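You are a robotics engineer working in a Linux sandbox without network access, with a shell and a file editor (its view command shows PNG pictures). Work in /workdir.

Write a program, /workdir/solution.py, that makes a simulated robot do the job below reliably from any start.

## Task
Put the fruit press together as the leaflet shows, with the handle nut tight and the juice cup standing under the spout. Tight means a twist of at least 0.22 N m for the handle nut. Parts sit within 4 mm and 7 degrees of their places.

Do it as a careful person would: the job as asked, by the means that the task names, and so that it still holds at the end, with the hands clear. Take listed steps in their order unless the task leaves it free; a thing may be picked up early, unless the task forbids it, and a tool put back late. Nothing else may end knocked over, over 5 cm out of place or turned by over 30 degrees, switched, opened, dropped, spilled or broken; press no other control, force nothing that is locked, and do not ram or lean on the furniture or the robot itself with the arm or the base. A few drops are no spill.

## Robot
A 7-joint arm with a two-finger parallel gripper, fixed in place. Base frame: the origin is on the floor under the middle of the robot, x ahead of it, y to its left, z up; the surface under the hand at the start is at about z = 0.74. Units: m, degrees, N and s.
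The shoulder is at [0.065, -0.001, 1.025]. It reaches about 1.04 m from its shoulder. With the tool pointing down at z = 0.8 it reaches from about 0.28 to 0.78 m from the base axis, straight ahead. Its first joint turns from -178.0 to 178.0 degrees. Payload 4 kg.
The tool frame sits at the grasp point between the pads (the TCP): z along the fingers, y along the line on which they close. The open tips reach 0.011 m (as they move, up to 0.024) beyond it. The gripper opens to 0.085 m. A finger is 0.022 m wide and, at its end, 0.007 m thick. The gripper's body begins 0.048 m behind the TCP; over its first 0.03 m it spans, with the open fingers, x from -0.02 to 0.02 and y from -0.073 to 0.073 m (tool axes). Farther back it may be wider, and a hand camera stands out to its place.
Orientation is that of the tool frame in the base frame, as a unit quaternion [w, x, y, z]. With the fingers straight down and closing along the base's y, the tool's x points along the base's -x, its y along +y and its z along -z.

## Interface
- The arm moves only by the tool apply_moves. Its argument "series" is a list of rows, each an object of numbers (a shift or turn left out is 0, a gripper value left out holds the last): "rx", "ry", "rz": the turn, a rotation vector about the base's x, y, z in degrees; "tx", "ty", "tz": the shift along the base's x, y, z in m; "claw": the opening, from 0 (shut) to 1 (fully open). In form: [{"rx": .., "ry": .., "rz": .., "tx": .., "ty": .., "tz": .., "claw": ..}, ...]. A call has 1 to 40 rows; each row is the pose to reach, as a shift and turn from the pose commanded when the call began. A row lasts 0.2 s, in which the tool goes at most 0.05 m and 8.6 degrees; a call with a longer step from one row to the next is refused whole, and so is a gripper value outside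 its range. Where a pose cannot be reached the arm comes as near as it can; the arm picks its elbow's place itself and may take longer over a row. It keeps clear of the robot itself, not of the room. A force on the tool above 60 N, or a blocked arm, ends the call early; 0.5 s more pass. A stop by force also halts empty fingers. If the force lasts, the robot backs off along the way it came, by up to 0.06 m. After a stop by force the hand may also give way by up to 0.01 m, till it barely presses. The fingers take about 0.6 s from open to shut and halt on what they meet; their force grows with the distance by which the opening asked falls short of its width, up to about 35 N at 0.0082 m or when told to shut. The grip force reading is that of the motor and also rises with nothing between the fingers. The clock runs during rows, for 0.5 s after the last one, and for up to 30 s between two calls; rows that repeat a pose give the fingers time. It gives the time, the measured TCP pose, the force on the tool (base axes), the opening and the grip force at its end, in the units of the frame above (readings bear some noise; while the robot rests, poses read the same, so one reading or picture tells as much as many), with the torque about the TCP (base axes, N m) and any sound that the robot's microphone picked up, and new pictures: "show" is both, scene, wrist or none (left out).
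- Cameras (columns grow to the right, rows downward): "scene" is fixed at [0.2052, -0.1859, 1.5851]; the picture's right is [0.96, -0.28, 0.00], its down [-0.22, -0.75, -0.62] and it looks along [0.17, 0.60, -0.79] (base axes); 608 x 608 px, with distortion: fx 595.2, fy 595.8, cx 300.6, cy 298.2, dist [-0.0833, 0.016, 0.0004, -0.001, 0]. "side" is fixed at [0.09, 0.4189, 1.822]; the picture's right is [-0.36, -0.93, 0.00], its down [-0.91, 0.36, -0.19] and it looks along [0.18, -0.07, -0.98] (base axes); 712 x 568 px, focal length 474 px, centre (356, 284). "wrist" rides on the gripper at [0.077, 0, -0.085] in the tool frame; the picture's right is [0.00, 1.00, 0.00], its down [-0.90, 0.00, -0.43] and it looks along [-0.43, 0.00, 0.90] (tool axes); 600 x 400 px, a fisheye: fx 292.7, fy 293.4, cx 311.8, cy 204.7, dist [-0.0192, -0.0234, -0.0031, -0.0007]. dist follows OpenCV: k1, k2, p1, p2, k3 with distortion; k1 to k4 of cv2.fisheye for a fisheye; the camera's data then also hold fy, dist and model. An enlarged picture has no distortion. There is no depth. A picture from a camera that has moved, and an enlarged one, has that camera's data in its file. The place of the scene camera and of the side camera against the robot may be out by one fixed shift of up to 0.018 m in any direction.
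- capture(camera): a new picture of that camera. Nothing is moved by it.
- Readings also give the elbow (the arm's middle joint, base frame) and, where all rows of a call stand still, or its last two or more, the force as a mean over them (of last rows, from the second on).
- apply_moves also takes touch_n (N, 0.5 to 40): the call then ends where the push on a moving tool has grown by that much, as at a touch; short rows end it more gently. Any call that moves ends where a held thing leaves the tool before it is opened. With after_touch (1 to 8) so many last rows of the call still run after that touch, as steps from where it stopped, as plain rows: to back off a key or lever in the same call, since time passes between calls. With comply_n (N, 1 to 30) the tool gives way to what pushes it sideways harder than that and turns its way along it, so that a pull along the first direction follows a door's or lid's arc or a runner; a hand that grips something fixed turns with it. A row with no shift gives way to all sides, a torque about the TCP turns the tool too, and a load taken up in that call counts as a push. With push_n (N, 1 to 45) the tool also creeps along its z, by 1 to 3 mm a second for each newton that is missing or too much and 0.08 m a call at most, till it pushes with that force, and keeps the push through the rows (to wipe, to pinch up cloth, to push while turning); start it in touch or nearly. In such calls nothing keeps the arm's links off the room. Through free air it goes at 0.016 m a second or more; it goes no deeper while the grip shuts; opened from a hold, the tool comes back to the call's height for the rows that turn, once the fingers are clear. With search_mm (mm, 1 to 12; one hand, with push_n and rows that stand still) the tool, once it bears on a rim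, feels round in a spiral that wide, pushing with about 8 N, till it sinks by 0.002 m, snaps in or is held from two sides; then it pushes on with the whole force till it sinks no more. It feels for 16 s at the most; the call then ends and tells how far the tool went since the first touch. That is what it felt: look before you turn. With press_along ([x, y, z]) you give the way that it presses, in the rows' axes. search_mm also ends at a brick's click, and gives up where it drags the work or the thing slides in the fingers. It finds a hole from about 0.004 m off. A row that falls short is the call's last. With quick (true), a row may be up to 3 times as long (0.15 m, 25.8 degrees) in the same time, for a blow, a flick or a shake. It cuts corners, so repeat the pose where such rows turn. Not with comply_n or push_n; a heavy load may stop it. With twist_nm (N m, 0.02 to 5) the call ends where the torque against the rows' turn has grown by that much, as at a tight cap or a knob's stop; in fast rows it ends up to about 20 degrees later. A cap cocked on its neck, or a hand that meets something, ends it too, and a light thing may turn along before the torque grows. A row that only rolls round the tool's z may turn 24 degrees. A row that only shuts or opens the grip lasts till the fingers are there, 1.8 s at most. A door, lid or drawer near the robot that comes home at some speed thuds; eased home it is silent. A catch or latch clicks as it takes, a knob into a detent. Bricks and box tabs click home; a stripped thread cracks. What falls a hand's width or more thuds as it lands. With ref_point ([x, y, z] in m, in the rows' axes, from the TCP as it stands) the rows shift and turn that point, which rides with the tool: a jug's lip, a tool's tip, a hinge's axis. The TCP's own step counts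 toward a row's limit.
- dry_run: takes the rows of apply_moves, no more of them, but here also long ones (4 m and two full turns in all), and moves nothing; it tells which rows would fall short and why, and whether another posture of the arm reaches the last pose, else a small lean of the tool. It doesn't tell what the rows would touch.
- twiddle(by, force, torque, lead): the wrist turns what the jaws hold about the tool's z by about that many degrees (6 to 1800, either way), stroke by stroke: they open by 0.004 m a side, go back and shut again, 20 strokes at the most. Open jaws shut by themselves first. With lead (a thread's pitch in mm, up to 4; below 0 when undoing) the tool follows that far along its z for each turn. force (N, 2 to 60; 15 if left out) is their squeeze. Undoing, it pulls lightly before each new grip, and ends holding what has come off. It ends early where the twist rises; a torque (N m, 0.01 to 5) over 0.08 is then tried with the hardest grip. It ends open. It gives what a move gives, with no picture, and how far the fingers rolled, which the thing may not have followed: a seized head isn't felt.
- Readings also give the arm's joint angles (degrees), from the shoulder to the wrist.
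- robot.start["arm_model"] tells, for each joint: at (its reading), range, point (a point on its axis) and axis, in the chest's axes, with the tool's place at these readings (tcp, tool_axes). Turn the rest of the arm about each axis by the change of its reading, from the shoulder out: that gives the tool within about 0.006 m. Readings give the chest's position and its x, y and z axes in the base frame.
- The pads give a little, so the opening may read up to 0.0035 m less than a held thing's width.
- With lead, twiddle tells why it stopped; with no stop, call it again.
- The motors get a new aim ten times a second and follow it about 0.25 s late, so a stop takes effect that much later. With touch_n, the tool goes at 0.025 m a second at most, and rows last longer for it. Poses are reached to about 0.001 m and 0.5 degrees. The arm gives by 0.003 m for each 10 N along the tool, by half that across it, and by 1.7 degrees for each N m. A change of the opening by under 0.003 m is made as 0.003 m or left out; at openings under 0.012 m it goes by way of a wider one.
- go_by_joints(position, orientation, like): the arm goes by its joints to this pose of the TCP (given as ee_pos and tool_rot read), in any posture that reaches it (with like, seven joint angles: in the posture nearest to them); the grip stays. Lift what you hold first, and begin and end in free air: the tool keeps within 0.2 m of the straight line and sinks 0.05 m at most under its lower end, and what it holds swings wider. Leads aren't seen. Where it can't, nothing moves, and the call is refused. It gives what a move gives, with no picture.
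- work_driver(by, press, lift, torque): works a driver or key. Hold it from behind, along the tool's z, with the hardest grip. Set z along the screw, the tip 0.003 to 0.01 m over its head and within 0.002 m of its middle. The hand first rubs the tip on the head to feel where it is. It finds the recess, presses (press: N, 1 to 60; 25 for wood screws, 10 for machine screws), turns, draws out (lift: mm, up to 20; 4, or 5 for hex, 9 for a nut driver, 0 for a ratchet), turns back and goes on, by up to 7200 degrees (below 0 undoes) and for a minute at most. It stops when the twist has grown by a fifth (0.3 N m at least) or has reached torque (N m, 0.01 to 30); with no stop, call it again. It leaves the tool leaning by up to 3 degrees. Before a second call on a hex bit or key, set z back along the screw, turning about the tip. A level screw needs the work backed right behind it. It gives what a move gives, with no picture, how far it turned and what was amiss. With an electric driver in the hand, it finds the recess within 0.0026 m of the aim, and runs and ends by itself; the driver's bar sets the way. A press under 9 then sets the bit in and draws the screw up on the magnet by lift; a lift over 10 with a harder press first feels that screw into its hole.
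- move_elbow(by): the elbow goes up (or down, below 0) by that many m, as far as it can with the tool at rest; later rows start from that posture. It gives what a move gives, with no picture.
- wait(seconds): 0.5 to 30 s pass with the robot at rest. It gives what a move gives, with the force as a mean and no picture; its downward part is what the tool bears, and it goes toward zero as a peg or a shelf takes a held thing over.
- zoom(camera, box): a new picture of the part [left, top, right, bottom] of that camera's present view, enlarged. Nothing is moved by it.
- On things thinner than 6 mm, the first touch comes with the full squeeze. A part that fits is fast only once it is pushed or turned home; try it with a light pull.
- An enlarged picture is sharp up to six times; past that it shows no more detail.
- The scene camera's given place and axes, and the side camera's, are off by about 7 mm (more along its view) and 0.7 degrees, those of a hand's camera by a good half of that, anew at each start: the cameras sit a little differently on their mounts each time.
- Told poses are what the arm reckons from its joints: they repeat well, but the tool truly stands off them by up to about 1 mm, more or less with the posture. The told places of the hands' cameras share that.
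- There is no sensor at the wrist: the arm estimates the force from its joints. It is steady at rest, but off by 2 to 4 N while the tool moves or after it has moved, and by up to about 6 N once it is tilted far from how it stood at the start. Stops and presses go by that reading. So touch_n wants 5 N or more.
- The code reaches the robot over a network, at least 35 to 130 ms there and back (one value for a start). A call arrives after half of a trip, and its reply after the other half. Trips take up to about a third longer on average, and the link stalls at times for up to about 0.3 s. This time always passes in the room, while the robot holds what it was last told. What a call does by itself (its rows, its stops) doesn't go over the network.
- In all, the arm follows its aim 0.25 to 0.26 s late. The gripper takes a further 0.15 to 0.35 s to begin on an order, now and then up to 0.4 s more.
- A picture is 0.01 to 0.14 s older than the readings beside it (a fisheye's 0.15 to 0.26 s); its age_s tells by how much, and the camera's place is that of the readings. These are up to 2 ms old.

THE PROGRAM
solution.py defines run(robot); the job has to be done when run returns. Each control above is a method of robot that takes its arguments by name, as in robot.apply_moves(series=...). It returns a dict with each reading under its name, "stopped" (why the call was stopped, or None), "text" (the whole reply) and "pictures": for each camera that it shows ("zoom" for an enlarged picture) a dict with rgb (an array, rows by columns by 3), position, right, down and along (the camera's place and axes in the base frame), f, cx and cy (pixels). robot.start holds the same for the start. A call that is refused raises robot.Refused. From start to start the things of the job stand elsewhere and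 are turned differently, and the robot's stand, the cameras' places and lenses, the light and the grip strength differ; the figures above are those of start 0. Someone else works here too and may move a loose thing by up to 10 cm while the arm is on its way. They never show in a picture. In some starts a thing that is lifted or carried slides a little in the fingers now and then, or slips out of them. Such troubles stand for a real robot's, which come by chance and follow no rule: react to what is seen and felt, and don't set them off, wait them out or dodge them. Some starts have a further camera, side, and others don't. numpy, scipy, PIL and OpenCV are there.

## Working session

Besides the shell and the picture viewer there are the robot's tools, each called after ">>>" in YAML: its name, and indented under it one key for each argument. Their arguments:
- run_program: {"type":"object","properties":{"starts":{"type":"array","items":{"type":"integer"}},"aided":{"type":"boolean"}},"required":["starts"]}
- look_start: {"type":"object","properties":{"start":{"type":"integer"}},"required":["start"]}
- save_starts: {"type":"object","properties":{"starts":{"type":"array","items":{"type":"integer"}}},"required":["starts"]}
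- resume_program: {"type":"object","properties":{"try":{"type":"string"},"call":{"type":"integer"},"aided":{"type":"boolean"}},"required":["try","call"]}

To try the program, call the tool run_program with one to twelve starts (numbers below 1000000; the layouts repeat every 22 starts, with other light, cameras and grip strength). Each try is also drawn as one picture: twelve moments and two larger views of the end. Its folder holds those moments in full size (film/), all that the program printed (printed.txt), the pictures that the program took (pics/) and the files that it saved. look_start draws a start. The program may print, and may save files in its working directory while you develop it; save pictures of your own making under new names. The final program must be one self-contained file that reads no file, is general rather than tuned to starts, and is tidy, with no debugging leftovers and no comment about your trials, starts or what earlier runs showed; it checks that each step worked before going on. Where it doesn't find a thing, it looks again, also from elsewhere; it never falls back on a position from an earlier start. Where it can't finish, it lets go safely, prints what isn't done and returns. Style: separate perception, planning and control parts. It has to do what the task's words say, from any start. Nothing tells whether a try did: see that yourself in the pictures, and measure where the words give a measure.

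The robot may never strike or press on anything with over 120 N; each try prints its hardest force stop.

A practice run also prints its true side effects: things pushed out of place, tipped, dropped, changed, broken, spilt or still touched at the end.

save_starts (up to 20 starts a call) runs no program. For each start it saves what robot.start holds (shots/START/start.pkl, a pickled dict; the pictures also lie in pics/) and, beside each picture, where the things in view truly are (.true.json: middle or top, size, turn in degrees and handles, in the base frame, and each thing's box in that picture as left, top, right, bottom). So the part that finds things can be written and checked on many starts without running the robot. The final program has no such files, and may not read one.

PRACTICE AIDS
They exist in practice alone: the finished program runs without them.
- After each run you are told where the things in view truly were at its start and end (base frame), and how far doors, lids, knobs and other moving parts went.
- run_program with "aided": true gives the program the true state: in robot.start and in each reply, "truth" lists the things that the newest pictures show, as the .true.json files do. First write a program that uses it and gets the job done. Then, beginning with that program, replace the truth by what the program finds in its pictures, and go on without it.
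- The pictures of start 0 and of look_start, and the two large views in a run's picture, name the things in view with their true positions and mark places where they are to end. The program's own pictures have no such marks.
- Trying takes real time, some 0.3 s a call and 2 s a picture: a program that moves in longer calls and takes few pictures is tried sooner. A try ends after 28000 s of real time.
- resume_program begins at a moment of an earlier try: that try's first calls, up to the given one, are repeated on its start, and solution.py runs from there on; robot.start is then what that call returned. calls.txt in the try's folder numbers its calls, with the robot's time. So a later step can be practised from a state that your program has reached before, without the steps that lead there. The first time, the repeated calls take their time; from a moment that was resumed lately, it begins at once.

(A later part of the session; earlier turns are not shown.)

```bash
cd /workdir; cat src/g_arm.py; sed -n 1,270p src/h_task.py
```

```text
# ======================================================================================
# Control: the arm, the gripper and the cameras
# ======================================================================================

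class Arm:
    """The robot's controls in terms of tool poses."""

    def __init__(self, robot):
        self.robot, self.reach = robot, Reach(robot.start)
        self.aim, self.samples = None, 0        # the pose last commanded, and the readings behind that estimate
        self.offset, self.pairs = np.zeros(3), []       # of the told camera places against the told tool places
        self.take(robot.start)
        self.lens = robot.start["pictures"].get("wrist") or robot.capture(camera="wrist")["pictures"]["wrist"]
        self.seat = inverse(self.tool) @ camera_pose(self.lens)     # the camera on the hand, as told
        self.mount = np.eye(4)                                      # what it is off by

    def take(self, reading, aim=None):
        """Note a reading, taken after going to the aim. Returns why the call stopped early, if it did."""
        w, x, y, z = reading["tool_rot"]
        self.told = np.array(reading["ee_pos"])
        self.tool = frame(Rotation.from_quat([x, y, z, w]).as_matrix(), self.told + self.offset)
        self.gap, self.joints = reading["finger_gap"], np.array(reading["joint angles"])
        stopped = reading.get("stopped")
        # Rows count from the commanded pose, which isn't told. The readings scatter round it.
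        if aim is None or stopped or distance(aim, self.tool) > 2.5 * MM or turn_between(aim, self.tool) > 1.2:
            aim, self.samples = self.tool, 0
        self.samples += 1
        self.aim = rigid(blend(aim, self.tool, max(1 / self.samples, 0.12)))
        return stopped

    def align(self, camera):
        """Bring the readings in line with a told camera pose. Turns of the hand tell the seat from the offset."""
        self.pairs.append(np.c_[self.tool[:3, :3], np.eye(3), camera[:3, 3] - self.told])
        table = np.vstack(self.pairs + [0.2 * np.eye(3, 7, 3)])
        self.seat[:3, 3], offset = np.linalg.lstsq(table[:, :6], table[:, 6], rcond=None)[0].reshape(2, 3)
        self.aim, self.offset = shift(*(offset - self.offset)) @ self.aim, offset
        self.tool = camera @ inverse(self.seat)

    def near(self, pose):
        return distance(self.tool, pose) < 25 * MM and turn_between(self.tool, pose) < 12.0

    def follow(self, poses, gap=None, **options):
        """Take the tool through the poses, a row each if they lie close. Returns why it stopped early, if it did."""
        poses = [pose for a, b in zip([self.aim, *poses], poses) for pose in straight(a, b, 46 * MM, 8.2)]
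        while True:
            rows = []
            while poses and len(rows) < 40 and turn_between(self.aim, poses[0]) < 160.0:
                pose = poses.pop(0)
                values = np.r_[pose[:3, 3] - self.aim[:3, 3], rotation_between(self.aim, pose)]
                rows.append(dict(zip(("tx", "ty", "tz", "rx", "ry", "rz"), map(float, values))))
            if gap is not None:
                rows[0]["claw"] = float(np.clip(gap / OPEN_GAP, 0.0, 1.0))
            stopped = self.take(self.robot.apply_moves(series=rows, **options), pose)
            if stopped or not poses or not self.near(pose):
                return stopped
            poses = straight(self.aim, poses[0], 46 * MM, 8.2) + poses[1:]

    def set_gap(self, gap):
        return self.follow([self.aim] * 2, gap)

    def feel_for_hole(self, force, width):
        """Press down and feel round in a spiral till what is held sinks."""
        self.take(self.robot.apply_moves(series=[{"tz": 0.0}] * 2, push_n=force, search_mm=width / MM,
                                         press_along=[0.0, 0.0, -1.0]))

    def unfold(self, tool):
        """Go to the pose by the joints, into the posture with the elbow up. False if that is refused."""
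        x, y, z, w = map(float, Rotation.from_matrix(tool[:3, :3]).as_quat())
        try:
            self.take(self.robot.go_by_joints(position=tool[:3, 3].tolist(), orientation=[w, x, y, z],
                                              like=self.reach.posture(tool).tolist()))
        except self.robot.Refused:
            return False
        self.take(self.robot.wait(seconds=0.5))
        return True

    @property
    def eye(self):
        return moved(self.tool, self.seat[:3, 3])

    def wrist_pixels(self, points):
        """Where the points lie in the wrist camera's fisheye picture."""
        local = moved(inverse(self.tool @ self.seat @ self.mount), points)
        angle = np.arctan2(np.linalg.norm(local[:, :2], axis=1), local[:, 2]).clip(max=1.2)
        angle = angle * np.polyval([*self.lens["dist"][::-1], 1.0], angle ** 2)
        return unit(local[:, :2]) * angle[:, None] * self.lens["f"] + [self.lens["cx"], self.lens["cy"]]

    def look(self, points, border=8 * MM):
        """An enlarged wrist picture of the points and their surroundings."""
        points = np.atleast_2d(points)
        size = np.array(self.lens["rgb"].shape[1::-1])
        pixels = self.wrist_pixels(points).clip(0, size)
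        border = border / np.linalg.norm(points.mean(0) - self.eye) * self.lens["f"]
        half = int(np.clip(np.ptp(pixels, axis=0).max() / 2 + border, 50, 170))
        middle = ((pixels.min(0) + pixels.max(0)) / 2).clip(half, size - half).astype(int)
        box = [*(middle - half).tolist(), *(middle + half).tolist()]
        picture = self.robot.zoom(camera="wrist", box=box)["pictures"]["zoom"]
        self.align(camera_pose(picture))
        return View(picture, self.mount, self.tool, self.gap)

    def fixed_views(self):
        """Undistorted pictures from the cameras that stand in the room."""
        for name, picture in self.robot.start["pictures"].items():
            if name != "wrist":
                box = [0, 0, *picture["rgb"].shape[1::-1]]
                yield View(self.robot.zoom(camera=name, box=box)["pictures"]["zoom"])


# ======================================================================================
# Control: the job
# ======================================================================================

class Setback(Exception):
    """This attempt at a step has failed; another may work."""


class Missing(Setback):
    """A part isn't where it was last seen."""


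class Unfinished(Exception):
    """The job can't be finished."""


# Places to look at, as (metres farther out, degrees to the left) from the press, seen from the robot.
NEAR_TILES = [(-0.05, -24), (-0.03, -46), (0.18, -30), (0.22, -3), (0.22, 20), (0.15, 38), (-0.02, 27)]
MORE_TILES = [(0.0, 0), (0.05, 50), (0.33, 30), (0.1, 12), (-0.14, 5), (0.08, -15), (0.32, -18), (0.1, -44)]

TOUCH, PUSH = 8.0, 16.0     # N
TIGHTENING = 0.8            # N m; the 0.22 asked for, and a margin for the noise of the arm's reading
HOVER = 9 * MM              # so far above its guide a part waits for the last look
ATTEMPTS, STROKES = 20, 60


class Assembler:
    def __init__(self, robot):
        self.arm = Arm(robot)
        self.reach = self.arm.reach
        self.world = self.planner = None
        self.held = None        # the plan for the part in the hand
        self.taken_from = None  # how that part lay before
        self.astray = None      # where a part was last known to be, if it has gone missing
        self.to_do = leaflet_steps()

    # ---- moving

    def move(self, poses, gap=None, rest=False):
        """Go through free air."""
        stopped = self.arm.follow(poses + poses[-1:] * 3 * rest, gap)
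        self.check_grip()
        if stopped:
            raise Setback(f"the arm {stopped}")

    def check_grip(self):
        if self.held and self.arm.gap < self.held.hold.width - 6 * MM:
            name, self.astray, self.held = self.held.step.shape.name, self.held_item.centre, None
            raise Setback(f"the {name} slipped out of the hand")

    @property
    def held_item(self):
        return Item(self.held.step.shape, self.arm.tool @ inverse(self.held.hold.pose))

    @property
    def load(self):
        return [moved(inverse(self.held.hold.pose), self.held.step.shape.hull)] if self.held else []

    def rise(self):
        """Go straight up, gently at first, till the hand and its load pass over everything."""
        top = self.planner.aloft(self.arm.tool, self.load)
        if top[2, 3] > self.arm.tool[2, 3] + 3 * MM:
            clear = raised(self.arm.tool, min(top[2, 3] - self.arm.tool[2, 3], 28 * MM))
            self.move(straight(self.arm.tool, clear, 6 * MM) + straight(clear, top, 30 * MM))

    def travel(self, goal, gap=None):
        """Go over everything to a pose that is high enough itself, and come to rest there."""
        self.rise()
        if not self.held and (abs(self.arm.joints[2]) > 45.0 or abs(self.arm.joints[4]) > 120.0):
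            self.unfold()
        self.move(self.reach.arc(self.arm.tool, goal), gap, rest=True)
        if not self.arm.near(goal):
            self.unfold()
            self.move(self.reach.arc(self.arm.tool, goal), gap, rest=True)

    def unfold(self):
        """Bring the arm back to its working posture, high enough for the tool to swing on the way."""
        high = self.reach.within(raised(self.arm.tool, 45 * MM))
        self.move(straight(self.arm.tool, high))
        azimuth = self.reach.azimuth(high[:3, 3])
        self.arm.unfold(self.reach.within(shift(*high[:3, 3]) @ pointing_down(azimuth, SIGHT_LEAN)))
        self.check_grip()
        self.rise()

    def feel(self, *legs, force=TOUCH):
        """Go along (pose, stride) legs, ending at the first touch. Returns whether there was one."""
        poses = [self.arm.tool]
        for goal, stride in legs:
            poses += straight(poses[-1], goal, stride)
        touched = self.arm.follow(poses[1:], touch_n=force)
        self.check_grip()
        return bool(touched)

    # ---- finding the press

    def view_from(self, eye, point, yaw=0.0):
        return self.reach.viewpoint(eye, point, self.arm.seat, yaw)

    def go_to_view(self, goal):
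        """Change between view poses before anything is known about the table."""
        if abs(self.arm.joints[2]) < 30.0 and abs(self.arm.joints[6]) < 140.0 or not self.arm.unfold(goal):
            self.move(self.reach.arc(self.arm.tool, goal), OPEN_GAP, rest=True)

    def pan_guesses(self):
        """Places where the press may stand: from the room's cameras, then from a sweep with the hand's."""
        yield from (red_pan(view, TABLE_GUESS) for view in self.arm.fixed_views())
        ahead = self.reach.azimuth(self.arm.tool[:3, 3])
        for aside in (0.0, 35.0, 70.0, -35.0):
            point = self.reach.point(ahead + aside, 0.55, TABLE_GUESS)
            self.go_to_view(self.view_from(self.reach.point(ahead + aside, 0.45, TABLE_GUESS + 0.48), point))
            yield red_pan(self.arm.look(point, 0.25), TABLE_GUESS)

    def calibrate_at(self, pan):
        """View the press from four sides. That gives both its pose and the wrist camera's true seat."""
        views, fits = [], []
        for yaw, side, slant in ((0, 180, 15), (100, -90, 20), (0, 0, 10), (-100, 90, 20)):
            way = np.cos(np.radians(slant)) * UP + np.sin(np.radians(slant)) * compass(self.reach.azimuth(pan) + side)
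            goal = self.view_from(pan + 0.36 * way, pan, yaw)
            if views:
                self.move(self.reach.arc(self.arm.tool, goal), rest=True)
            else:
                self.go_to_view(goal)
            views.append(self.arm.look(pan, 0.15 if fits else 0.18))
            fits.append(spot_base(views[-1], TABLE_GUESS))
            if fits[-1].support < CONVINCING:
                return None, fits[-1]
            pan = fits[-1].pose[:3, 3] + PAN_FLOOR * UP
        return calibrate(views, [fit.pose for fit in fits])

    def find_press(self):
        for pan in self.pan_guesses():
            for _ in range(2 if pan is not None else 0):
                mount, fit = self.calibrate_at(pan)
                if mount is None:
                    break
                if fit.support > CONVINCING:
                    self.arm.mount, self.world = mount, World(fit.pose)
                    self.planner = Planner(self.world, self.reach)
                    return
        raise Unfinished("the press base wasn't found")

    def find_moved_press(self):
        """Look for the press round where it stood. Returns the view that shows it."""
        world = self.world
        for tile in ((0.0, 0.0), (0.05, 15.0), (0.05, -15.0)):
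            view = self.look_over(self.tile(*tile))
            mounted = [solid.at(inverse(world.base.pose)) for item in world.mounted for solid in item.solids]
            fit = spot_base(view, world.table, mounted)
            if fit.support > CONVINCING:
                world.move_press(world.base, levelled(fit.pose, world.table))
                return view
        raise Unfinished("the press is lost from sight")

    # ---- finding the parts

    def tile(self, outward, leftward):
        centre, reach = self.world.base.centre, self.reach
        return reach.point(reach.azimuth(centre) + leftward, reach.radius(centre) + outward, self.world.table)

    def look_over(self, point):
        """A wide view of the table round the point."""
        point = np.r_[point[:2], self.world.table]
        toward_middle = self.tile(-0.08, 0.0) - point
        share = max(0.15, 1 - 0.3 / max(np.linalg.norm(toward_middle), MM))
        eye = point + share * toward_middle + 0.46 * UP
        self.travel(self.view_from(eye, point), None if self.held else OPEN_GAP)
        return self.arm.look(point, 0.19)

    def survey(self):
        """Look over the table for the parts, the rack and the leaflet."""
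        world, views = self.world, []
        for tile in NEAR_TILES:
            views.append(self.look_over(self.tile(*tile)))
            found = detect(views[-1], KIT, world.table + 0.75 * MAT_THICKNESS, world.base.solids)
            world.merge([item for item in found if self.planner.at_hand(item)])
        guess = shift(*self.tile(0.2, 0.0)) @ turn("z", self.reach.azimuth(world.base.centre))
        leaflet = find_leaflet(views, guess)
        world.fixtures = [RACK.at(item.pose) for item in world.loose_parts(STAVE)] + ([leaflet] if leaflet else [])
        world.mats = find_mats(views, world.base.centre, world.table)
        self.planner.mark_area()

    def confirm(self, item, view):
        """Look at a sighting from nearer and from another side. Returns whether that bears it out."""
        self.travel(self.planner.vantage(item, view.eye, self.arm.seat))
        closer = self.arm.look(item.hull, 35 * MM)
        fit = relocate(item, [view, closer], self.world.blockers(item.centre), 6.0)
        item.pose, item.quality = fit.pose, judge(item.shape, fit, closer)
        return item.quality > 0.55 and self.world.has_room_for(item, 2 * MM)

    def search(self, shape):
        """Look for a part: round where it went astray if that is known, or else all over the table."""
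        points = [self.tile(*tile) for tile in NEAR_TILES + MORE_TILES]
        if self.astray is not None:
            points = [self.astray] + sorted(points, key=lambda point: np.linalg.norm(point - self.astray))[:4]
        self.astray = None
        for point in points:
            view = self.look_over(point)
            for item in detect_fallen(view, shape, self.world):
                if self.planner.at_hand(item) and self.confirm(item, view):
                    self.world.loose.append(item)
                    return

    # ---- measuring

    def refit(self, item, views, slack):
        """Bring a part's pose up to date. False if the last view doesn't show it there."""
        fit = relocate(item, views, self.world.blockers(item.centre, without=item), slack)
        if fit.support < CONVINCING:
            return False
        item.pose = fit.pose
        if item in self.world.mounted:
            item.pose = swung(item.pose, item.pose[:3, 2], UP, item.centre)
        return True

    def refit_held(self, margin=-1.0):
        """Measure how the part sits in the fingers. False unless that beats its known pose by the margin."""
        view = self.arm.look(self.held_item.hull, 6 * MM)
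        item, blockers = self.held_item, self.world.blockers(self.held_item.centre)
        to_beat = max(CONVINCING, assess(item.shape, item.pose, [view], blockers).support + margin)
        fit = locate_held(item.shape, self.held.hold.pose, view, blockers)
        if fit.support > to_beat:
            self.held.hold = replace(self.held.hold, pose=rigid(inverse(fit.pose) @ view.tool))
        return fit.support > to_beat

    def refit_press(self, shape, views):
        """Bring the press's pose up to date by one of its parts. False if that isn't where it was."""
        self.world.level_press()
        anchor = self.world.anchor(shape)
        blockers = self.world.blockers(anchor.centre, without=anchor) + self.held_item.solids
        fit = locate(shape, anchor.pose, views, spread(1.5, 0.5, 0.1, 0.7), blockers, tries=2)
        if fit.seen < 40:       # the hand and its load hide it, so the last look still stands
            return len(views) > 1
        if fit.support > 0.8 * CONVINCING:
            self.world.move_press(anchor, fit.pose)
        return fit.support > 0.8 * CONVINCING

    def inspect(self, item, from_aside=False):
        """Draw the hand back and measure a part that it has let go of."""
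        if from_aside:
            self.travel(self.planner.vantage(item, self.arm.eye, self.arm.seat))
        else:
            self.travel(self.planner.standoff(self.arm.tool))
        view = self.arm.look(item.hull, 25 * MM)
        if item.shape is NUT:
            item.pose = best_yaw(NUT, item.pose, view)[0]
        return locate(item.shape, item.pose, [view], spread(1, 1, 1.5, 1.5), self.world.blockers(item.centre, item))

    # ---- picking up

    def choose(self, step):
        """A loose part for the step or else one that is in its way, with a plan for it."""
        world = self.world
        for _ in range(4):
            if self.astray is not None or not world.loose_parts(step.shape):
                self.search(step.shape)
            items = sorted(world.loose_parts(step.shape),
                           key=lambda item: (tilt(item.pose) > 30.0, np.linalg.norm(item.centre - world.base.centre)))
            for item in chain(items, *map(world.neighbours, items)):
                plan = self.planner.fetching(item, step, self.arm.tool)
                if plan:
                    return item, plan
            if items:
                self.lose(items[0])
        raise Unfinished(f"there is no {step.shape.name} that the hand can get at")

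    def lose(self, item):
        self.world.loose.remove(item)
        self.astray = item.centre
```

```bash
cd /workdir; sed -n 270,540p src/h_task.py; cat src/z_debug.py; cat work/x_drop.py
```

```text
        self.astray = item.centre

    def approach(self, item, plan, replan):
        """Bring the open hand to just above a part, looking at it twice on the way. Returns the final plan."""
        arm, planner, name = self.arm, self.planner, item.shape.name
        self.travel(planner.standoff(item.pose @ plan.hold.pose), plan.hold.opening)
        views = [arm.look(item.hull, 20 * MM)]
        if not self.refit(item, views, 3.0):
            raise Missing(f"the {name} isn't where it was seen")
        plan = replan()
        if plan is None:
            raise Setback(f"the {name} can't be taken as planned")
        grip = item.pose @ plan.hold.pose
        if turn_between(arm.tool, grip) > 10.0 or abs(arm.gap - plan.hold.opening) > 5 * MM:
            self.travel(planner.standoff(grip), plan.hold.opening)
        self.move(straight(arm.tool, backed_off(grip, plan.hold.depth + 12 * MM), 25 * MM), rest=True)
        views.append(arm.look(item.hull))
        if not self.refit(item, views, 1.5):
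            self.move(straight(arm.tool, planner.standoff(grip)))
            raise Missing(f"the {name} isn't where it was seen")
        return plan

    def grip(self, item, hold):
        """Go down over the part and close on it. Returns the hold as it has turned out."""
        arm, grip = self.arm, item.pose @ hold.pose
        advance = (tip_reach(hold.width) - tip_reach(arm.gap)) * -grip[2, 2]     # of the tips as they close
        legs = [(backed_off(grip, hold.depth + 4 * MM), 5 * MM), (backed_off(grip, 4 * MM), 4 * MM), (grip, 2 * MM)]
        if self.feel(*legs, *[(raised(grip, -advance - 4 * MM), 1.5 * MM)] * hold.grounded):
            if arm.tool[2, 3] + advance - grip[2, 3] > 0.45 * hold.depth:
                self.move(straight(arm.tool, backed_off(grip, hold.depth + 12 * MM), 6 * MM))
                raise Setback(f"the fingers met something on the way down to the {item.shape.name}")
            self.move([raised(arm.tool, advance + 0.5 * MM)])
        arm.set_gap(0.0)
        if not -5 * MM < arm.gap - hold.width < 3 * MM:
            arm.set_gap(hold.opening)
            raise Setback(f"the fingers didn't close on the {item.shape.name}")
        pose = inverse(item.pose) @ arm.tool
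        return replace(hold, pose=pose @ shift(y=(inverse(pose) @ hold.pose)[1, 3]))    # the jaws centre the part

    def pick(self, step):
        item, plan = self.choose(step)
        try:
            plan = self.approach(item, plan, lambda: self.planner.transfer(item, plan.step, self.arm.tool))
        except Missing:
            self.lose(item)
            raise
        try:
            self.held = replace(plan, hold=self.grip(item, plan.hold))
        except Setback:
            self.world.misses.append(item.pose @ plan.hold.pose)
            self.lose(item)
            raise
        self.world.loose.remove(item)
        self.taken_from = item.pose
        way_out = self.planner.way_from_under_pan(item)
        if way_out.any():
            lifted = raised(self.arm.tool, 3 * MM)
            self.feel((lifted, 2 * MM), (shift(*way_out) @ lifted, 4 * MM))

    # ---- putting down

    def seat_pose(self):
        return self.planner.anchor_pose(self.held.step) @ self.held.seat

    def tool_over_seat(self, height=0.0):
        """The tool pose that has the held part this high above its seat."""
        return raised(self.seat_pose(), height) @ self.held.hold.pose

    def height_over_seat(self):
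        return self.arm.tool[2, 3] - self.tool_over_seat()[2, 3]

    def outside(self, tool):
        """The pose moved out in front of the press by as much as the step's part slides in."""
        return shift(*(-self.held.step.slide * self.planner.anchor_pose(self.held.step)[:3, 1])) @ tool

    def look_at_seat(self, earlier=()):
        """Measure the held part, then the press. Returns the view of that, or None if it isn't where it was."""
        step = self.held.step
        if earlier:     # down at the press the part is in shadow, so only a clear slide counts
            self.refit_held(margin=0.2)
        elif not self.refit_held():
            raise Setback(f"it isn't clear how the {step.shape.name} sits in the hand")
        view = self.arm.look(moved(self.world.anchor(step.anchor).pose, step.anchor.edges[0][::5, :3]), 4 * MM)
        return view if self.refit_press(step.anchor, [*earlier, view]) else None

    def line_up(self):
        """Bring the held part to just above where it goes in."""
        step = self.held.step
        for _ in range(4):
            self.travel(self.planner.standoff(self.tool_over_seat(), self.load))
            planned = self.tool_over_seat()
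            view = self.look_at_seat()
            if view is None:
                self.find_moved_press()
            now = self.tool_over_seat()
            if distance(planned, now) > 3 * MM or turn_between(planned, now) > 3.0:
                self.held = self.planner.placing(step, self.held.hold) or self.held
            if view is None or turn_between(self.arm.tool, self.tool_over_seat()) > 20.0:
                continue
            hover = self.outside(self.tool_over_seat(step.entry + HOVER))
            above = self.reach.within(raised(hover, max(self.arm.tool[2, 3] - hover[2, 3] - 15 * MM, 0.0)))
            self.move(straight(self.arm.tool, above, 20 * MM) + straight(above, hover, 20 * MM), rest=True)
            if self.look_at_seat([view]):
                return
        raise Setback(f"the {step.shape.name} couldn't be lined up")

    def lower(self):
        """Take the part down into its seat. False if it is held up on the way."""
        step, drop = self.held.step, self.held.drop
        end = drop if drop else -2 * MM
        legs = [(step.entry + HOVER, MM), (step.entry + 4 * MM, 3 * MM), (step.entry - 5 * MM, 1.5 * MM),
                (end + 5 * MM, 5 * MM)]
        legs = [leg for leg in legs if leg[0] > end + 4 * MM] + [(end, 1.5 * MM)]
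        self.feel(*((self.tool_over_seat(height), stride) for height, stride in legs), force=PUSH)
        return self.height_over_seat() < drop + 3.5 * MM

    def work_in(self):
        """Feel for the hole with a part that is held up at its rim. False if it still doesn't go home."""
        if self.held.step.drop or self.height_over_seat() > self.held.step.entry + 3 * MM:
            return False
        self.arm.feel_for_hole(10.0, 3 * MM)
        self.check_grip()
        return self.height_over_seat() < 3.5 * MM

    def slide_in(self):
        """Touch down in front of the seat and skim sideways into it. False if something is in the way."""
        self.feel((self.outside(self.tool_over_seat(4 * MM)), 3 * MM),
                  (self.outside(self.tool_over_seat(-3 * MM)), 1.5 * MM))
        skim = self.height_over_seat() + 1.5 * MM
        if skim > 5 * MM or self.feel((self.outside(self.tool_over_seat(skim)), 2 * MM),
                                      (self.tool_over_seat(skim), 3 * MM)):
            return False
        self.feel((self.tool_over_seat(skim - 2.5 * MM), 1.5 * MM))
        return True

    def let_go(self):
        plan, self.held = self.held, None
        self.arm.set_gap(plan.hold.width + RELEASE_ROOM)

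    def set_aside(self):
        """Put the held part down on a free spot of the table, or else back where it was taken from."""
        if self.held.step.anchor:
            shape, hold = self.held.step.shape, self.held.hold
            plans = filter(None, (self.planner.placing(parking, hold) for parking in self.planner.parkings(shape)))
            self.held = next(plans, replace(self.held, step=Step(shape, [], 0.0, anchor=None), seat=self.taken_from))
        self.travel(self.planner.standoff(self.tool_over_seat(), self.load))
        self.refit_held()
        self.move(straight(self.arm.tool, self.reach.within(self.tool_over_seat(0.08)), 20 * MM))
        self.feel((self.tool_over_seat(10 * MM), 5 * MM), (self.tool_over_seat(-8 * MM), 1.5 * MM))
        self.world.loose.append(self.held_item)
        self.let_go()

    def place(self):
        """Put the held part in its seat, and see that it sits there."""
        step = self.held.step
        for again in range(3):
            self.line_up()
            if self.slide_in() if step.slide else self.lower() or again and self.work_in():
                break
            print(f"The {step.shape.name} was held up {self.height_over_seat() / MM:.0f} mm above its seat.")
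        else:
            raise Setback(f"the {step.shape.name} doesn't go in")
        item = Item(step.shape, self.seat_pose())
        if step.twist:
            self.wind(item, step.twist)
        self.let_go()
        if not any(sits_as(item, self.inspect(item, from_aside)) for from_aside in (False, True, True)):
            self.astray = item.centre
            raise Setback(f"the {item.shape.name} doesn't sit in its place")
        self.world.mounted.append(item)

    # ---- screwing the nut down

    def travel_left(self, nut):
        return nut.pose[2, 3] - self.world.table - STACK[-1]

    def wind(self, nut, angle):
        """Turn the gripped nut clockwise, leaning on it lightly. Returns whether the twist stopped it."""
        start, hold = nut.pose, inverse(nut.pose) @ self.arm.tool
        turns = steps(0.0, angle, 8.0 if self.travel_left(nut) > 3 * MM else 2.5)[1:]
        poses = [raised(start @ turn("z", -by), -THREAD_PITCH * by / 360) for by in turns]
        stopped = self.arm.follow([raised(pose, -1.2 * MM) @ hold for pose in poses], twist_nm=TIGHTENING)
        nut.pose = min(poses, key=lambda pose: turn_between(pose @ hold, self.arm.tool))
        return bool(stopped)

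    def stroke(self, nut):
        """Turn the nut on by one grip. Returns whether it stood still against the full twist."""
        plan = self.planner.stroke(nut)
        if plan is None:
            raise Unfinished("the hand can't get at the handle nut")
        plan = self.approach(nut, plan, lambda: self.planner.stroke(nut))
        self.grip(nut, plan.hold)
        before = nut.pose
        resisted = self.wind(nut, plan.step.twist)
        self.arm.set_gap(plan.hold.opening)
        if resisted or self.travel_left(nut) < 1.5 * MM:
            self.inspect(nut)
        return resisted and abs(wrapped(bearing(nut.pose[:3, 0]) - bearing(before[:3, 0]), NUT.period)) < 10.0

    def tighten(self):
        nut = self.world.anchor(NUT)
        for _ in range(STROKES):
            try:
                if self.stroke(nut):
                    if self.travel_left(nut) > 3 * MM:
                        raise Unfinished("the handle nut jams before it is down")
                    return
            except Setback as setback:
                print(f"Trying again: {setback}.")
                nut.pose = best_yaw(NUT, nut.pose, self.find_moved_press())[0]
        raise Unfinished("the handle nut doesn't get tight")

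    # ---- the job

    def carry_out(self, step):
        for _ in range(ATTEMPTS):
            try:
                if self.held:
                    self.set_aside()
                self.pick(step)
                if self.held.step is step:
                    return self.place()
            except Setback as setback:
                print(f"Trying again: {setback}.")
        raise Unfinished(f"the {step.shape.name} couldn't be put in its place")

    def assemble(self):
        self.find_press()
        self.survey()
        while self.to_do:
            step = self.planner.next_step(self.to_do)
            self.carry_out(step)
            if step.shape is NUT:
                self.tighten()
            self.to_do.remove(step)

    def withdraw(self):
        """Put down whatever is in the hand, and take the hand clear."""
        with suppress(Setback, self.arm.robot.Refused):
            if self.held:
                self.set_aside()
        with suppress(Setback, self.arm.robot.Refused):
            if self.held:
                fall = self.planner.lowest(self.arm.tool, self.load) - self.world.table
                self.feel((raised(self.arm.tool, -fall), 4 * MM))
                self.let_go()
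            if self.planner:
                self.move(straight(self.arm.tool, self.planner.standoff(self.arm.tool), 10 * MM))
                self.rise()


def run(robot):
    assembler = Assembler(robot)
    try:
        assembler.assemble()
        print("The press is assembled, the handle nut is tight and the cup stands under the spout.")
    except (Unfinished, Setback, robot.Refused) as reason:
        print(f"Stopped: {reason}.")
        print("Not done:", ", ".join(step.shape.name for step in assembler.to_do))
    assembler.withdraw()


# ---------------- development only ----------------
import pickle as _pickle, os as _os, sys as _sys, traceback as _tb
RESUME = None
_log = open('log.txt', 'w') if __name__ != 'S' else None
_track = open('track.txt', 'w')
_state = dict(a=None, n=0, views={})
def _p(*a):
    A = _state['a']; t = A.arm.reading['time_s'] if A else 0
    print(f"[{t:.0f}|c{_state.get('calls',0)}]", *a, file=_log, flush=True)
def _d(T): return f"[{T[0,3]*1000:.1f} {T[1,3]*1000:.1f} {T[2,3]*1000:.1f}] y{bearing(T[:3,0]):.1f} t{tilt(T):.1f}"
def _draw(view, shape, pose, blockers, label):
    rec = _state['views'].get(id(view))
    if rec is None or rec[0] is not view:
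        _state['n'] += 1
        im = (np.clip(cv2.cvtColor(view.lab, cv2.COLOR_Lab2BGR), 0, 1) * 255).astype('u1')
        rec = (view, im, f"v{_state['n']:03d}", []); _state['views'] = {id(view): rec}
    im = rec[1]
    m = match(shape, pose, view, blockers, 2.0); r = misfit(view, m, pose)
    allowed = max(1.0, 0.3 * MM / view.pixel_size(moved(pose, shape.pivot)))
    for u, w, e in zip(view.project(moved(pose, m[0])), m[3], r):
        cv2.circle(im, (int(u[0] * 8), int(u[1] * 8)), 11, (0, 255, 255) if w > .4 and abs(e) < allowed else (255, 0, 255), -1, cv2.LINE_AA, 3)
    rec[3].append(label); cv2.putText(im, label, (5, 20 * len(rec[3])), 0, .6, (255, 255, 255), 2)
    _os.makedirs('fits', exist_ok=True); cv2.imwrite(f'fits/{rec[2]}.jpg', im)
    return rec[2]
_locate = locate
def locate(shape, guess, views, scatter, blockers=(), tries=3):
    fit = _locate(shape, guess, views, scatter, blockers, tries)
    who = _sys._getframe(1).f_code.co_name
    if who in ('relocate', 'locate_held'): who = {'relocate': 're', 'locate_held': 'held'}[who] + ('' if who == 'locate_held' else _sys._getframe(2).f_code.co_name[:7])
    if who not in ('examine', '<listcomp>', 'spot_base', 'locate'):
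        last = assess(shape, fit.pose, views[-1:], blockers)
        name = _draw(views[-1], shape, fit.pose, blockers, f"{who} {shape.name} {last.support:.2f}")
        d = (moved(fit.pose, shape.pivot) - moved(guess, shape.pivot)) * 1000; r = rotation_between(guess, fit.pose)
        if who == 'held': d = views[-1].tool[:3, :3].T @ d; r = views[-1].tool[:3, :3].T @ r
        _p(f"  {name} {who} {shape.name.split()[-1]} {_d(fit.pose)} s{fit.support:.2f}/{last.support:.2f} n{last.seen:.0f} d{np.round(d,1).tolist()} r{np.round(r,1).tolist()}")
        _os.makedirs('cases', exist_ok=True)
        _pickle.dump(dict(shape=shape.name, guess=guess, scatter=scatter, fit=fit.pose, views=[(getattr(v,'pic',None), v.mount, v.tool, v.gap) for v in views],
                          blockers=[(type(b).__name__, {k:v for k,v in b.__dict__.items() if k!='corners'}) for b in blockers]), open(f'cases/{name}_{who}_{shape.name.split()[-1]}.pkl', 'wb'))
    return fit
_take = Arm.take
def _tk(self, reading, aim=None):
    self.reading = reading; r = _take(self, reading, aim)
    if aim is not None: print(f"c{_state.get('calls',0)} {_sys._getframe(2).f_code.co_name}/{_sys._getframe(3).f_code.co_name}/{_sys._getframe(4).f_code.co_name} n{self.samples} e{np.round((self.tool[:3,3]-aim[:3,3])*1000,1).tolist()} r{np.round(rotation_between(aim,self.tool),2).tolist()} {'STOP' if r else ''} F{reading['contact_force']} q{self.joints.round().astype(int).tolist()}", file=_track, flush=True)
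    return r
Arm.take = _tk
_align = Arm.align
def _al(self, camera):
    _align(self, camera); print('   look seat', (self.seat[:3, 3] * 1000).round(2), 'offset', (self.offset * 1000).round(2), 'res', ((self.tool[:3, 3] - self.told - self.offset) * 1000).round(2), 'aim', ((self.tool[:3, 3] - self.aim[:3, 3]) * 1000).round(2), file=_track, flush=True)
Arm.align = _al
_fallen = detect_fallen
def detect_fallen(view, shape, world):
    import time; t = time.time(); found = _fallen(view, shape, world); name = ''
    for i in found: name = _draw(view, shape, i.pose, world.blockers(i.centre), f"fallen {shape.name} {i.quality:.2f}")
    _p(f"  {name} fallen {shape.name} {time.time()-t:.0f}s", [f"{_d(i.pose)} q{i.quality:.2f}" for i in found])
    _state['nf'] = _state.get('nf', 0) + 1; _os.makedirs('cases', exist_ok=True); it = lambda L: [(i.shape.name, i.pose, i.quality) for i in L]
    _pickle.dump(dict(shape=shape.name, view=(view.pic, view.mount, view.tool, view.gap), table=world.table, base=world.base.pose, mounted=it(world.mounted), loose=it(world.loose)), open(f"cases/fallen{_state['nf']:03d}.pkl", 'wb'))
    return found
_vinit = View.__init__
def _vi(self, picture, *a, **k):
    _vinit(self, picture, *a, **k); self.pic = {k: v for k, v in picture.items() if k != 'rgb'}; self.pic['jpg'] = cv2.imencode('.jpg', np.asarray(picture['rgb']), [1, 93])[1]
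View.__init__ = _vi
class _Robot:
    def __init__(self, robot): self._r = robot
    def __getattr__(self, name):
        f = getattr(self._r, name)
        if name in ('start', 'Refused'): return f
        def call(**kw):
            assert _state.get('calls', 0) < 3500, 'too many calls'
            r = f(**kw); _state['calls'] = _state.get('calls', 0) + 1
            if r.get('stopped') or 'out of reach' in r['text'] or 'sound' in r['text'] or 'heard' in r['text'] or name in ('twiddle', 'go_by_joints') or 'search_mm' in kw:
                extra = [l for l in r['text'].split('\n') if not l.startswith(('time_s', 'ee_pos', 'tool_rot', 'elbow', 'joints allow', 'chest', 'moment', 'gripper_force'))]
                _p('  !', name, {k: v for k, v in kw.items() if k not in ('series', 'position', 'orientation', 'like')}, ' | '.join(extra)[:420])
            return r
        return call
def _wrap(name, before=None, after=None):
    f = getattr(Assembler, name)
    def g(self, *a, **k):
        if before: before(self, *a, **k)
        try: r = f(self, *a, **k)
        except (Setback, Unfinished) as e:
            if not getattr(e, 'told', 0): e.told = 1; _p('  X', name, e)
            raise
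        if after: after(self, r, *a, **k)
        return r
    setattr(Assembler, name, g)
def _plan(p): return f"L{lean(p.hold.pose):.0f}{'+' if (inverse(tilt_to(p.hold.pose[:3,2]))@p.hold.pose)[:3,0]@p.hold.pose[:3,2]>=0 else '-'} w{p.hold.width*1000:.0f} dep{p.hold.depth*1000:.0f} d{p.drop*1000:.0f} c{p.cost:.1f}{'' if p.step.anchor else ' PARK'}"
def _save(self, step):
    k = len(self.world.mounted); _p(f"STEP {k} {step.shape.name}")
    W = self.world; it = lambda L: [(i.shape.name, i.pose, i.quality) for i in L]
    _pickle.dump(dict(call=_state.get('calls', 0), offset=self.arm.offset, pairs=self.arm.pairs, mount=self.arm.mount, seat=self.arm.seat, lens=self.arm.lens, reach=self.reach.__dict__, table=W.table, base=W.base.pose, mounted=it(W.mounted), loose=it(W.loose), mats=[(b.pose, b.half) for b in W.mats],
                      fixtures=[(b.pose, b.half) for b in W.fixtures], area=self.planner.area), open(f'state{k}.pkl', 'wb'))
_wrap('carry_out', before=_save)
_wrap('find_press', after=lambda s, r: _p('mount', np.round(s.arm.mount[:3, 3] * 1000, 1), 'base', _d(s.world.base.pose)))
_wrap('survey', after=lambda s, r: _p('survey', ' '.join(f'{i.shape.name.split()[-1]}{i.quality*100:.0f}' for i in s.world.loose), 'lacking', [x.name for x in KIT if len(s.world.loose_parts(x)) < KIT[x]], len(s.world.fixtures), [(m.half[:2] * 2000).round().tolist() for m in s.world.mats]))
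_wrap('approach', after=lambda s, r, *a: _p('  plan', _plan(r), 'tw', r.step.twist, 'q', s.arm.joints.round().astype(int).tolist()))
_wrap('wind', after=lambda s, r, nut, a: _p(f"  wound {a} {r} left {s.travel_left(nut)*1000:.1f} yaw {bearing(nut.pose[:3,0]):.0f} F{s.arm.reading['contact_force']} M{s.arm.reading['moment']} q{s.arm.joints.round().astype(int).tolist()} gap {s.arm.gap*1000:.1f}"))
_wrap('grip', after=lambda s, r, *a: _p(f"  gripped gap {s.arm.gap*1000:.1f} force {s.arm.reading['gripper_force']} F{s.arm.reading['contact_force']}"))
_wrap('lower', before=lambda s: _p('  place', _plan(s.held), 'q', s.arm.joints.round().astype(int).tolist()), after=lambda s, r: _p(f"  lowered {r} h {s.height_over_seat()*1000:.1f} F{s.arm.reading['contact_force']}"))
for _n in ('place', 'unfold', 'line_up', 'search', 'find_moved_press', 'move', 'set_aside', 'pick', 'tighten', 'withdraw'): _wrap(_n, before=(lambda s, *a, _n=_n, **k: _p('  >', _n)) if _n in ('unfold', 'search', 'find_moved_press', 'set_aside', 'tighten') else None)
_wrap('refit_held', after=lambda s, r, *a, **k: k and r and _p('  SLID'))
_wrap('confirm', after=lambda s, r, item, v: _p(f'  confirm {r} {_d(item.pose)} q{item.quality:.2f}'))
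_wrap('work_in', after=lambda s, r: _p(f'  worked {r} h {s.height_over_seat()*1000:.1f}', _err(s)))
def _err(s):
    if not s.held: return ''
    E = inverse(s.seat_pose()) @ s.arm.tool @ inverse(s.held.hold.pose)
    return f"e{np.round(E[:3,3]*1000,1).tolist()} r{np.round(Rotation.from_matrix(E[:3,:3]).as_rotvec(degrees=True),1).tolist()}"
_wrap('feel', before=lambda s, *a, **k: s.held and _p('    pre ', _err(s)), after=lambda s, r, *a, **k: s.held and _p('    post', _err(s), r))
_wrap('look_at_seat', after=lambda s, r, *a: _p('    seen', _err(s)) if a else None)
_init = Assembler.__init__
def _ai(self, robot):
    if RESUME:
        S = _pickle.load(open(RESUME, 'rb')); names = {k.name: k for k in KIT}
        self.arm = Arm.__new__(Arm); A = self.arm; A.robot = robot; A.reach = Reach.__new__(Reach); A.reach.__dict__.update(S['reach'])
        A.aim, A.samples, A.offset, A.pairs = None, 0, S.get('offset', np.zeros(3)), S.get('pairs', []); A.take(robot.wait(seconds=0.5)); self.astray = None; A.lens, A.seat, A.mount = S['lens'], S['seat'], S['mount']; self.reach = A.reach; self.held = None
        W = self.world = World(S['base']); W.table = S['table']
        W.mats = [Box(*b) for b in S.get('mats', [])]
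        for key in ('mounted', 'loose'): setattr(W, key, [Item(names[n], p, q) for n, p, q in S[key]])
        W.fixtures = [Box(*b) for b in S['fixtures']]; self.planner = Planner(W, self.reach); self.planner.area = S['area']
        self.find_press = self.survey = lambda: None
        _state['calls'] = S['call'] + 1
        self.to_do = leaflet_steps()
        for m in W.mounted:
            self.to_do.remove(min((s for s in self.to_do if s.shape is m.shape), key=lambda s: distance(self.planner.anchor_pose(s) @ s.seats[0], m.pose)))
    else: _init(self, robot)
    _state['a'] = self
Assembler.__init__ = _ai
_run = run
def run(robot):
    try: _run(_Robot(robot))
    except Exception: _p(_tb.format_exc()); raise
    _p('END', len(_state['a'].world.mounted))

_drop = dict(left=None, armed=False)
class _Dropper(_Robot):
    def apply_moves(self, series, **kw):
        call = _Robot.__getattr__(self, 'apply_moves'); A = _state['a']
        if _drop['left'] is None or not A.held or kw or any('claw' in r for r in series): return call(series=series, **kw)
        k = int(_drop['left'] / 0.2)
        if k >= len(series):
            _drop['left'] = max(_drop['left'] - 0.2 * len(series) - 0.6, 0.0); return call(series=series)
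        _drop['left'] = None
        rows = [dict(r) for r in (series + series[-1:] * 4)[:min(k + 4, 40)]]; rows[max(min(k, 37) - 1, 0)]['claw'] = min((A.arm.gap + 0.009) / OPEN_GAP, 1.0)
        call(series=rows); call(series=[{'claw': 0.0}]); r = dict(call(series=[{'claw': 0.0}] * 3)); r['stopped'] = 'dropped'
        _p('DROP', A.held.step.shape.name, 'at', np.round(r['ee_pos'], 3).tolist(), 'gap', r['finger_gap']); return r
def run(robot):
    import random, time
    rnd = random.Random(int(time.time())); A = Assembler(_Dropper(robot)); pick = A.pick
    def picking(step):
        _drop['picks'] += 1; pick(step)
        if _drop['armed']: _drop.update(armed=False, left=rnd.uniform(0.5, 6.0))
    A.pick = picking
    try:
        A.find_press(); A.survey()
        while A.to_do:
            step = A.planner.next_step(A.to_do); _drop.update(armed=True, left=None, picks=0); t = A.arm.reading['time_s']; ok = 'OK'
            try: A.carry_out(step)
            except Unfinished as e:
                ok = f'FAIL {e}'; _drop.update(armed=False, left=None); A.withdraw(); A.astray = None
            _p('RESULT', step.shape.name, ok, 'picks', _drop['picks'], 'time', round(A.arm.reading['time_s'] - t)); A.to_do.remove(step)
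            if ok != 'OK' and step.shape is RING: break
    except Exception: _p(_tb.format_exc())
```

```bash
cd /workdir/work; cat t19.py t22.py t23.py t7.py dev.py sub.py; ls ../runs
```

```text
from case import *
import re,os
def fcase(run,n):
    c=pickle.load(open(f'../runs/{run}/cases/fallen{n:03d}.pkl','rb')); pic,mount,tool,gap=c['view']
    v=View(dict(pic,rgb=cv2.imdecode(pic['jpg'],1)),mount,tool,gap)
    W=World(c['base']); W.table=c['table']; W.base.pose=c['base']
    for key in ('mounted','loose'): setattr(W,key,[Item(SH[n],p,q) for n,p,q in c[key]])
    S0=pickle.load(open(f'../runs/{run}/state0.pkl','rb')); FX=[Box(*b) for b in S0['fixtures']]; W.rack=[b for b in FX if b.half[1]<.1]; W.leaflet=[b for b in FX if b.half[1]>.1]; W.mats=[Box(*b) for b in S0['mats']]
    return SH[c['shape']],v,W
def firsts(run):
    n=0; out=[]; pend=None
    for l in open(f'../runs/{run}/log.txt'):
        if 'DROP' in l: pend=l
        if ' fallen ' in l:
            n+=1
            if pend: out.append((n,pend.split('DROP')[1].split(' at')[0].strip())); pend=None
    return out
if __name__=='__main__':
    fs=[]
    for run in ('025_start62','025_start63'):
        F=firsts(run); print(run,F)
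        for n,name in F:
            if name=='stave':
                sh,v,W=fcase(run,n); im=rgb_of(v)
                for i in W.loose+W.mounted:
                    if i.shape is STAVE: cv2.circle(im,tuple(v.project(moved(i.pose,UP*.075)).astype(int).tolist()),5,(255,0,255),-1)
                f=f'{run[-2:]}_{n}.jpg'; cv2.imwrite(f,im[:,:,::-1]); fs.append(f)
    os.system('python3 mont.py m.png 4 400 '+' '.join(fs)+'; rm '+' '.join(fs))
from t19 import *
fs=[]
for a in sys.argv[1:]:
    run,n=a.split('_'); sh,v,W=fcase('025_start'+run,int(n)); t=time.time(); F=detect_fallen([v],sh,W); t=time.time()-t
    print(a,f'{t:.0f}s',[f'{(i.centre*1000).round().astype(int).tolist()} t{tilt(i.pose):.0f} q{i.quality:.2f} e{i.score:.0f}' for i in F][:3])
    im=rgb_of(v); B=Backdrop(v,W); im[B.stray_wood>.5]=(255,128,0); im=overlay(v,[(sh,i.pose) for i in F[:3]],im=im)
    f=f'{a}.jpg'; cv2.imwrite(f,im[:,:,::-1]); fs.append(f)
os.system('python3 mont.py m.png 4 400 '+' '.join(fs)+'; rm '+' '.join(fs))
from t19 import *
def pairs(run):
    n=0; out=[]; seen=set()
    for l in open(f'../runs/{run}/log.txt'):
        if ' fallen ' in l: n+=1
        g=re.search(r'(v\d+) reconfirm (\w+)',l)
        if g and g[1] not in seen: seen.add(g[1]); out.append((n,g[1],g[2]))
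    return out
if __name__=='__main__':
  fs=[]
  for a in sys.argv[1:]:
    run,vn=a.split('_'); run='025_start'+run; n,_,nm=[p for p in pairs(run) if p[1]=='v'+vn][0]
    sh,v,W=fcase(run,n); V=case(f'../runs/{run}/cases/v{vn}_reconfirm_{nm}.pkl')[2]
    if len(V)==1: V=[v]+V
    t=time.time(); F=detect_fallen(V,sh,W); t=time.time()-t
    print(a,f'{t:.0f}s',[f'{(i.centre*1000).round().astype(int).tolist()} t{tilt(i.pose):.0f} q{i.quality:.2f} e{i.score:.0f}' for i in F][:3])
    im=overlay(V[-1],[(sh,i.pose) for i in F[:1]])
    f=f'{a}.jpg'; cv2.imwrite(f,im[:,:,::-1]); fs.append(f)
  os.system('python3 mont.py m.png 4 300 '+' '.join(fs)+'; rm '+' '.join(fs))
from dev import *
def load(path):
    S=pickle.load(open(path,'rb')); names={k.name:k for k in KIT}
    R=Reach.__new__(Reach); R.__dict__.update(S['reach'])
    W=World(S['base']); W.table=S['table']
    W.mats=[Box(*b) for b in S.get('mats',[])]
    for key in ('mounted','loose'): setattr(W,key,[Item(names[n],p,q) for n,p,q in S[key]])
    FX=[Box(*b) for b in S['fixtures']]; W.rack=[b for b in FX if b.half[1]<.1]; W.leaflet=[b for b in FX if b.half[1]>.1]; P=Planner(W,R); P.area=S['area']
    return W,R,P
if __name__=='__main__':
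  for s,out in ((0,0),(3,0),(7,0),(10,0),(7,.05),(7,.1)):
    W,R,P=load(f'../runs/011_start{s}/state18.pkl'); step=leaflet_steps()[18]
    if out: W.move_press(W.base,shift(*(out*compass(R.azimuth(W.base.centre))))@W.base.pose)
    nut=[i for i in W.loose if i.shape is NUT][0]
    t=time.time(); p=P.transfer(nut,step,shift(.3,.3,1.1)@pointing_down(45,0))
    print(s,'r',round(R.radius(W.base.centre),3),p and (p.hold.kind,round(p.cost,2),R.posture(W.base.pose@p.seat@p.hold.pose).round()),round(time.time()-t,1))
    nut.pose=W.base.pose@p.seat@turn('z',-80); W.loose.remove(nut); W.mounted.append(nut); o=[]
    for k in range(5):
        t=time.time(); q=P.stroke(nut)
        o.append(f"{q.hold.kind[0]}/{q.hold.kind[3]} {q.step.twist:.0f} c{q.cost:.1f} j7 {R.posture(nut.pose@q.hold.pose)[6]:.0f} {time.time()-t:.1f}s"); nut.pose=nut.pose@turn('z',-q.step.twist)
    print('   ',' | '.join(o))
"""loads the source parts into one namespace for offline tests"""
import glob,sys,pickle,time
sys.path.insert(0,'/workdir/work')
import types
S=types.ModuleType('S'); sys.modules['S']=S
exec(compile(''.join(open(f).read() for f in sorted(glob.glob('/workdir/src/[a-y]_*.py'))),'/workdir/work/joined.py','exec'),S.__dict__)
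open('/workdir/work/joined.py','w').write(''.join(open(f).read() for f in sorted(glob.glob('/workdir/src/[a-y]_*.py'))))
globals().update({k:v for k,v in S.__dict__.items() if not k.startswith('__')})
from mont import mont
np.set_printoptions(precision=4,suppress=True,linewidth=160)
def rgb_of(view): return (np.clip(cv2.cvtColor(view.lab,cv2.COLOR_Lab2RGB),0,1)*255).astype('u1')
def overlay(view,items,blockers=(),im=None):
    im=rgb_of(view) if im is None else im
    for shape,pose in items:
        m=match(shape,pose,view,blockers,2.0); r=misfit(view,m,pose)
        for u,w,e in zip(view.project(moved(pose,m[0])),m[3],r):
            cv2.circle(im,(int(u[0]*8),int(u[1]*8)),9,(255,255,0) if w>.4 and abs(e)<1.3 else (255,0,255),-1,cv2.LINE_AA,3)
    return im
def desc(T): return f"[{T[0,3]*1000:.1f} {T[1,3]*1000:.1f} {T[2,3]*1000:.1f}] yaw {bearing(T[:3,0]):.1f} tilt {angle_between(T[:3,2],UP):.1f}"
def sub(path, old, new, count=1):
    path = '/workdir/src/' + path
    s = open(path).read()
    assert old in s, (path, old)
    open(path, 'w').write(s.replace(old, new, count))
002_start0
003_start2
004_start2
005_start2
006_start2
007_start0
007_start10
007_start14
007_start17
007_start3
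007_start7
008_start3
009_start0
009_start3
009_start7
010_start0
010_start3
010_start7
011_start0
011_start10
011_start3
011_start7
012_start0
013_start0
014_start0
015_start0
016_start0
017_start0
018_start0
019_start23
019_start24
019_start25
019_start27
019_start28
019_start29
019_start31
019_start33
019_start34
019_start35
019_start36
019_start39
020_start35
021_start23
021_start24
021_start25
021_start34
021_start35
021_start36
022_start23
023_start23
023_start25
024_start48
024_start52
024_start59
024_start60
025_start62
025_start63
```

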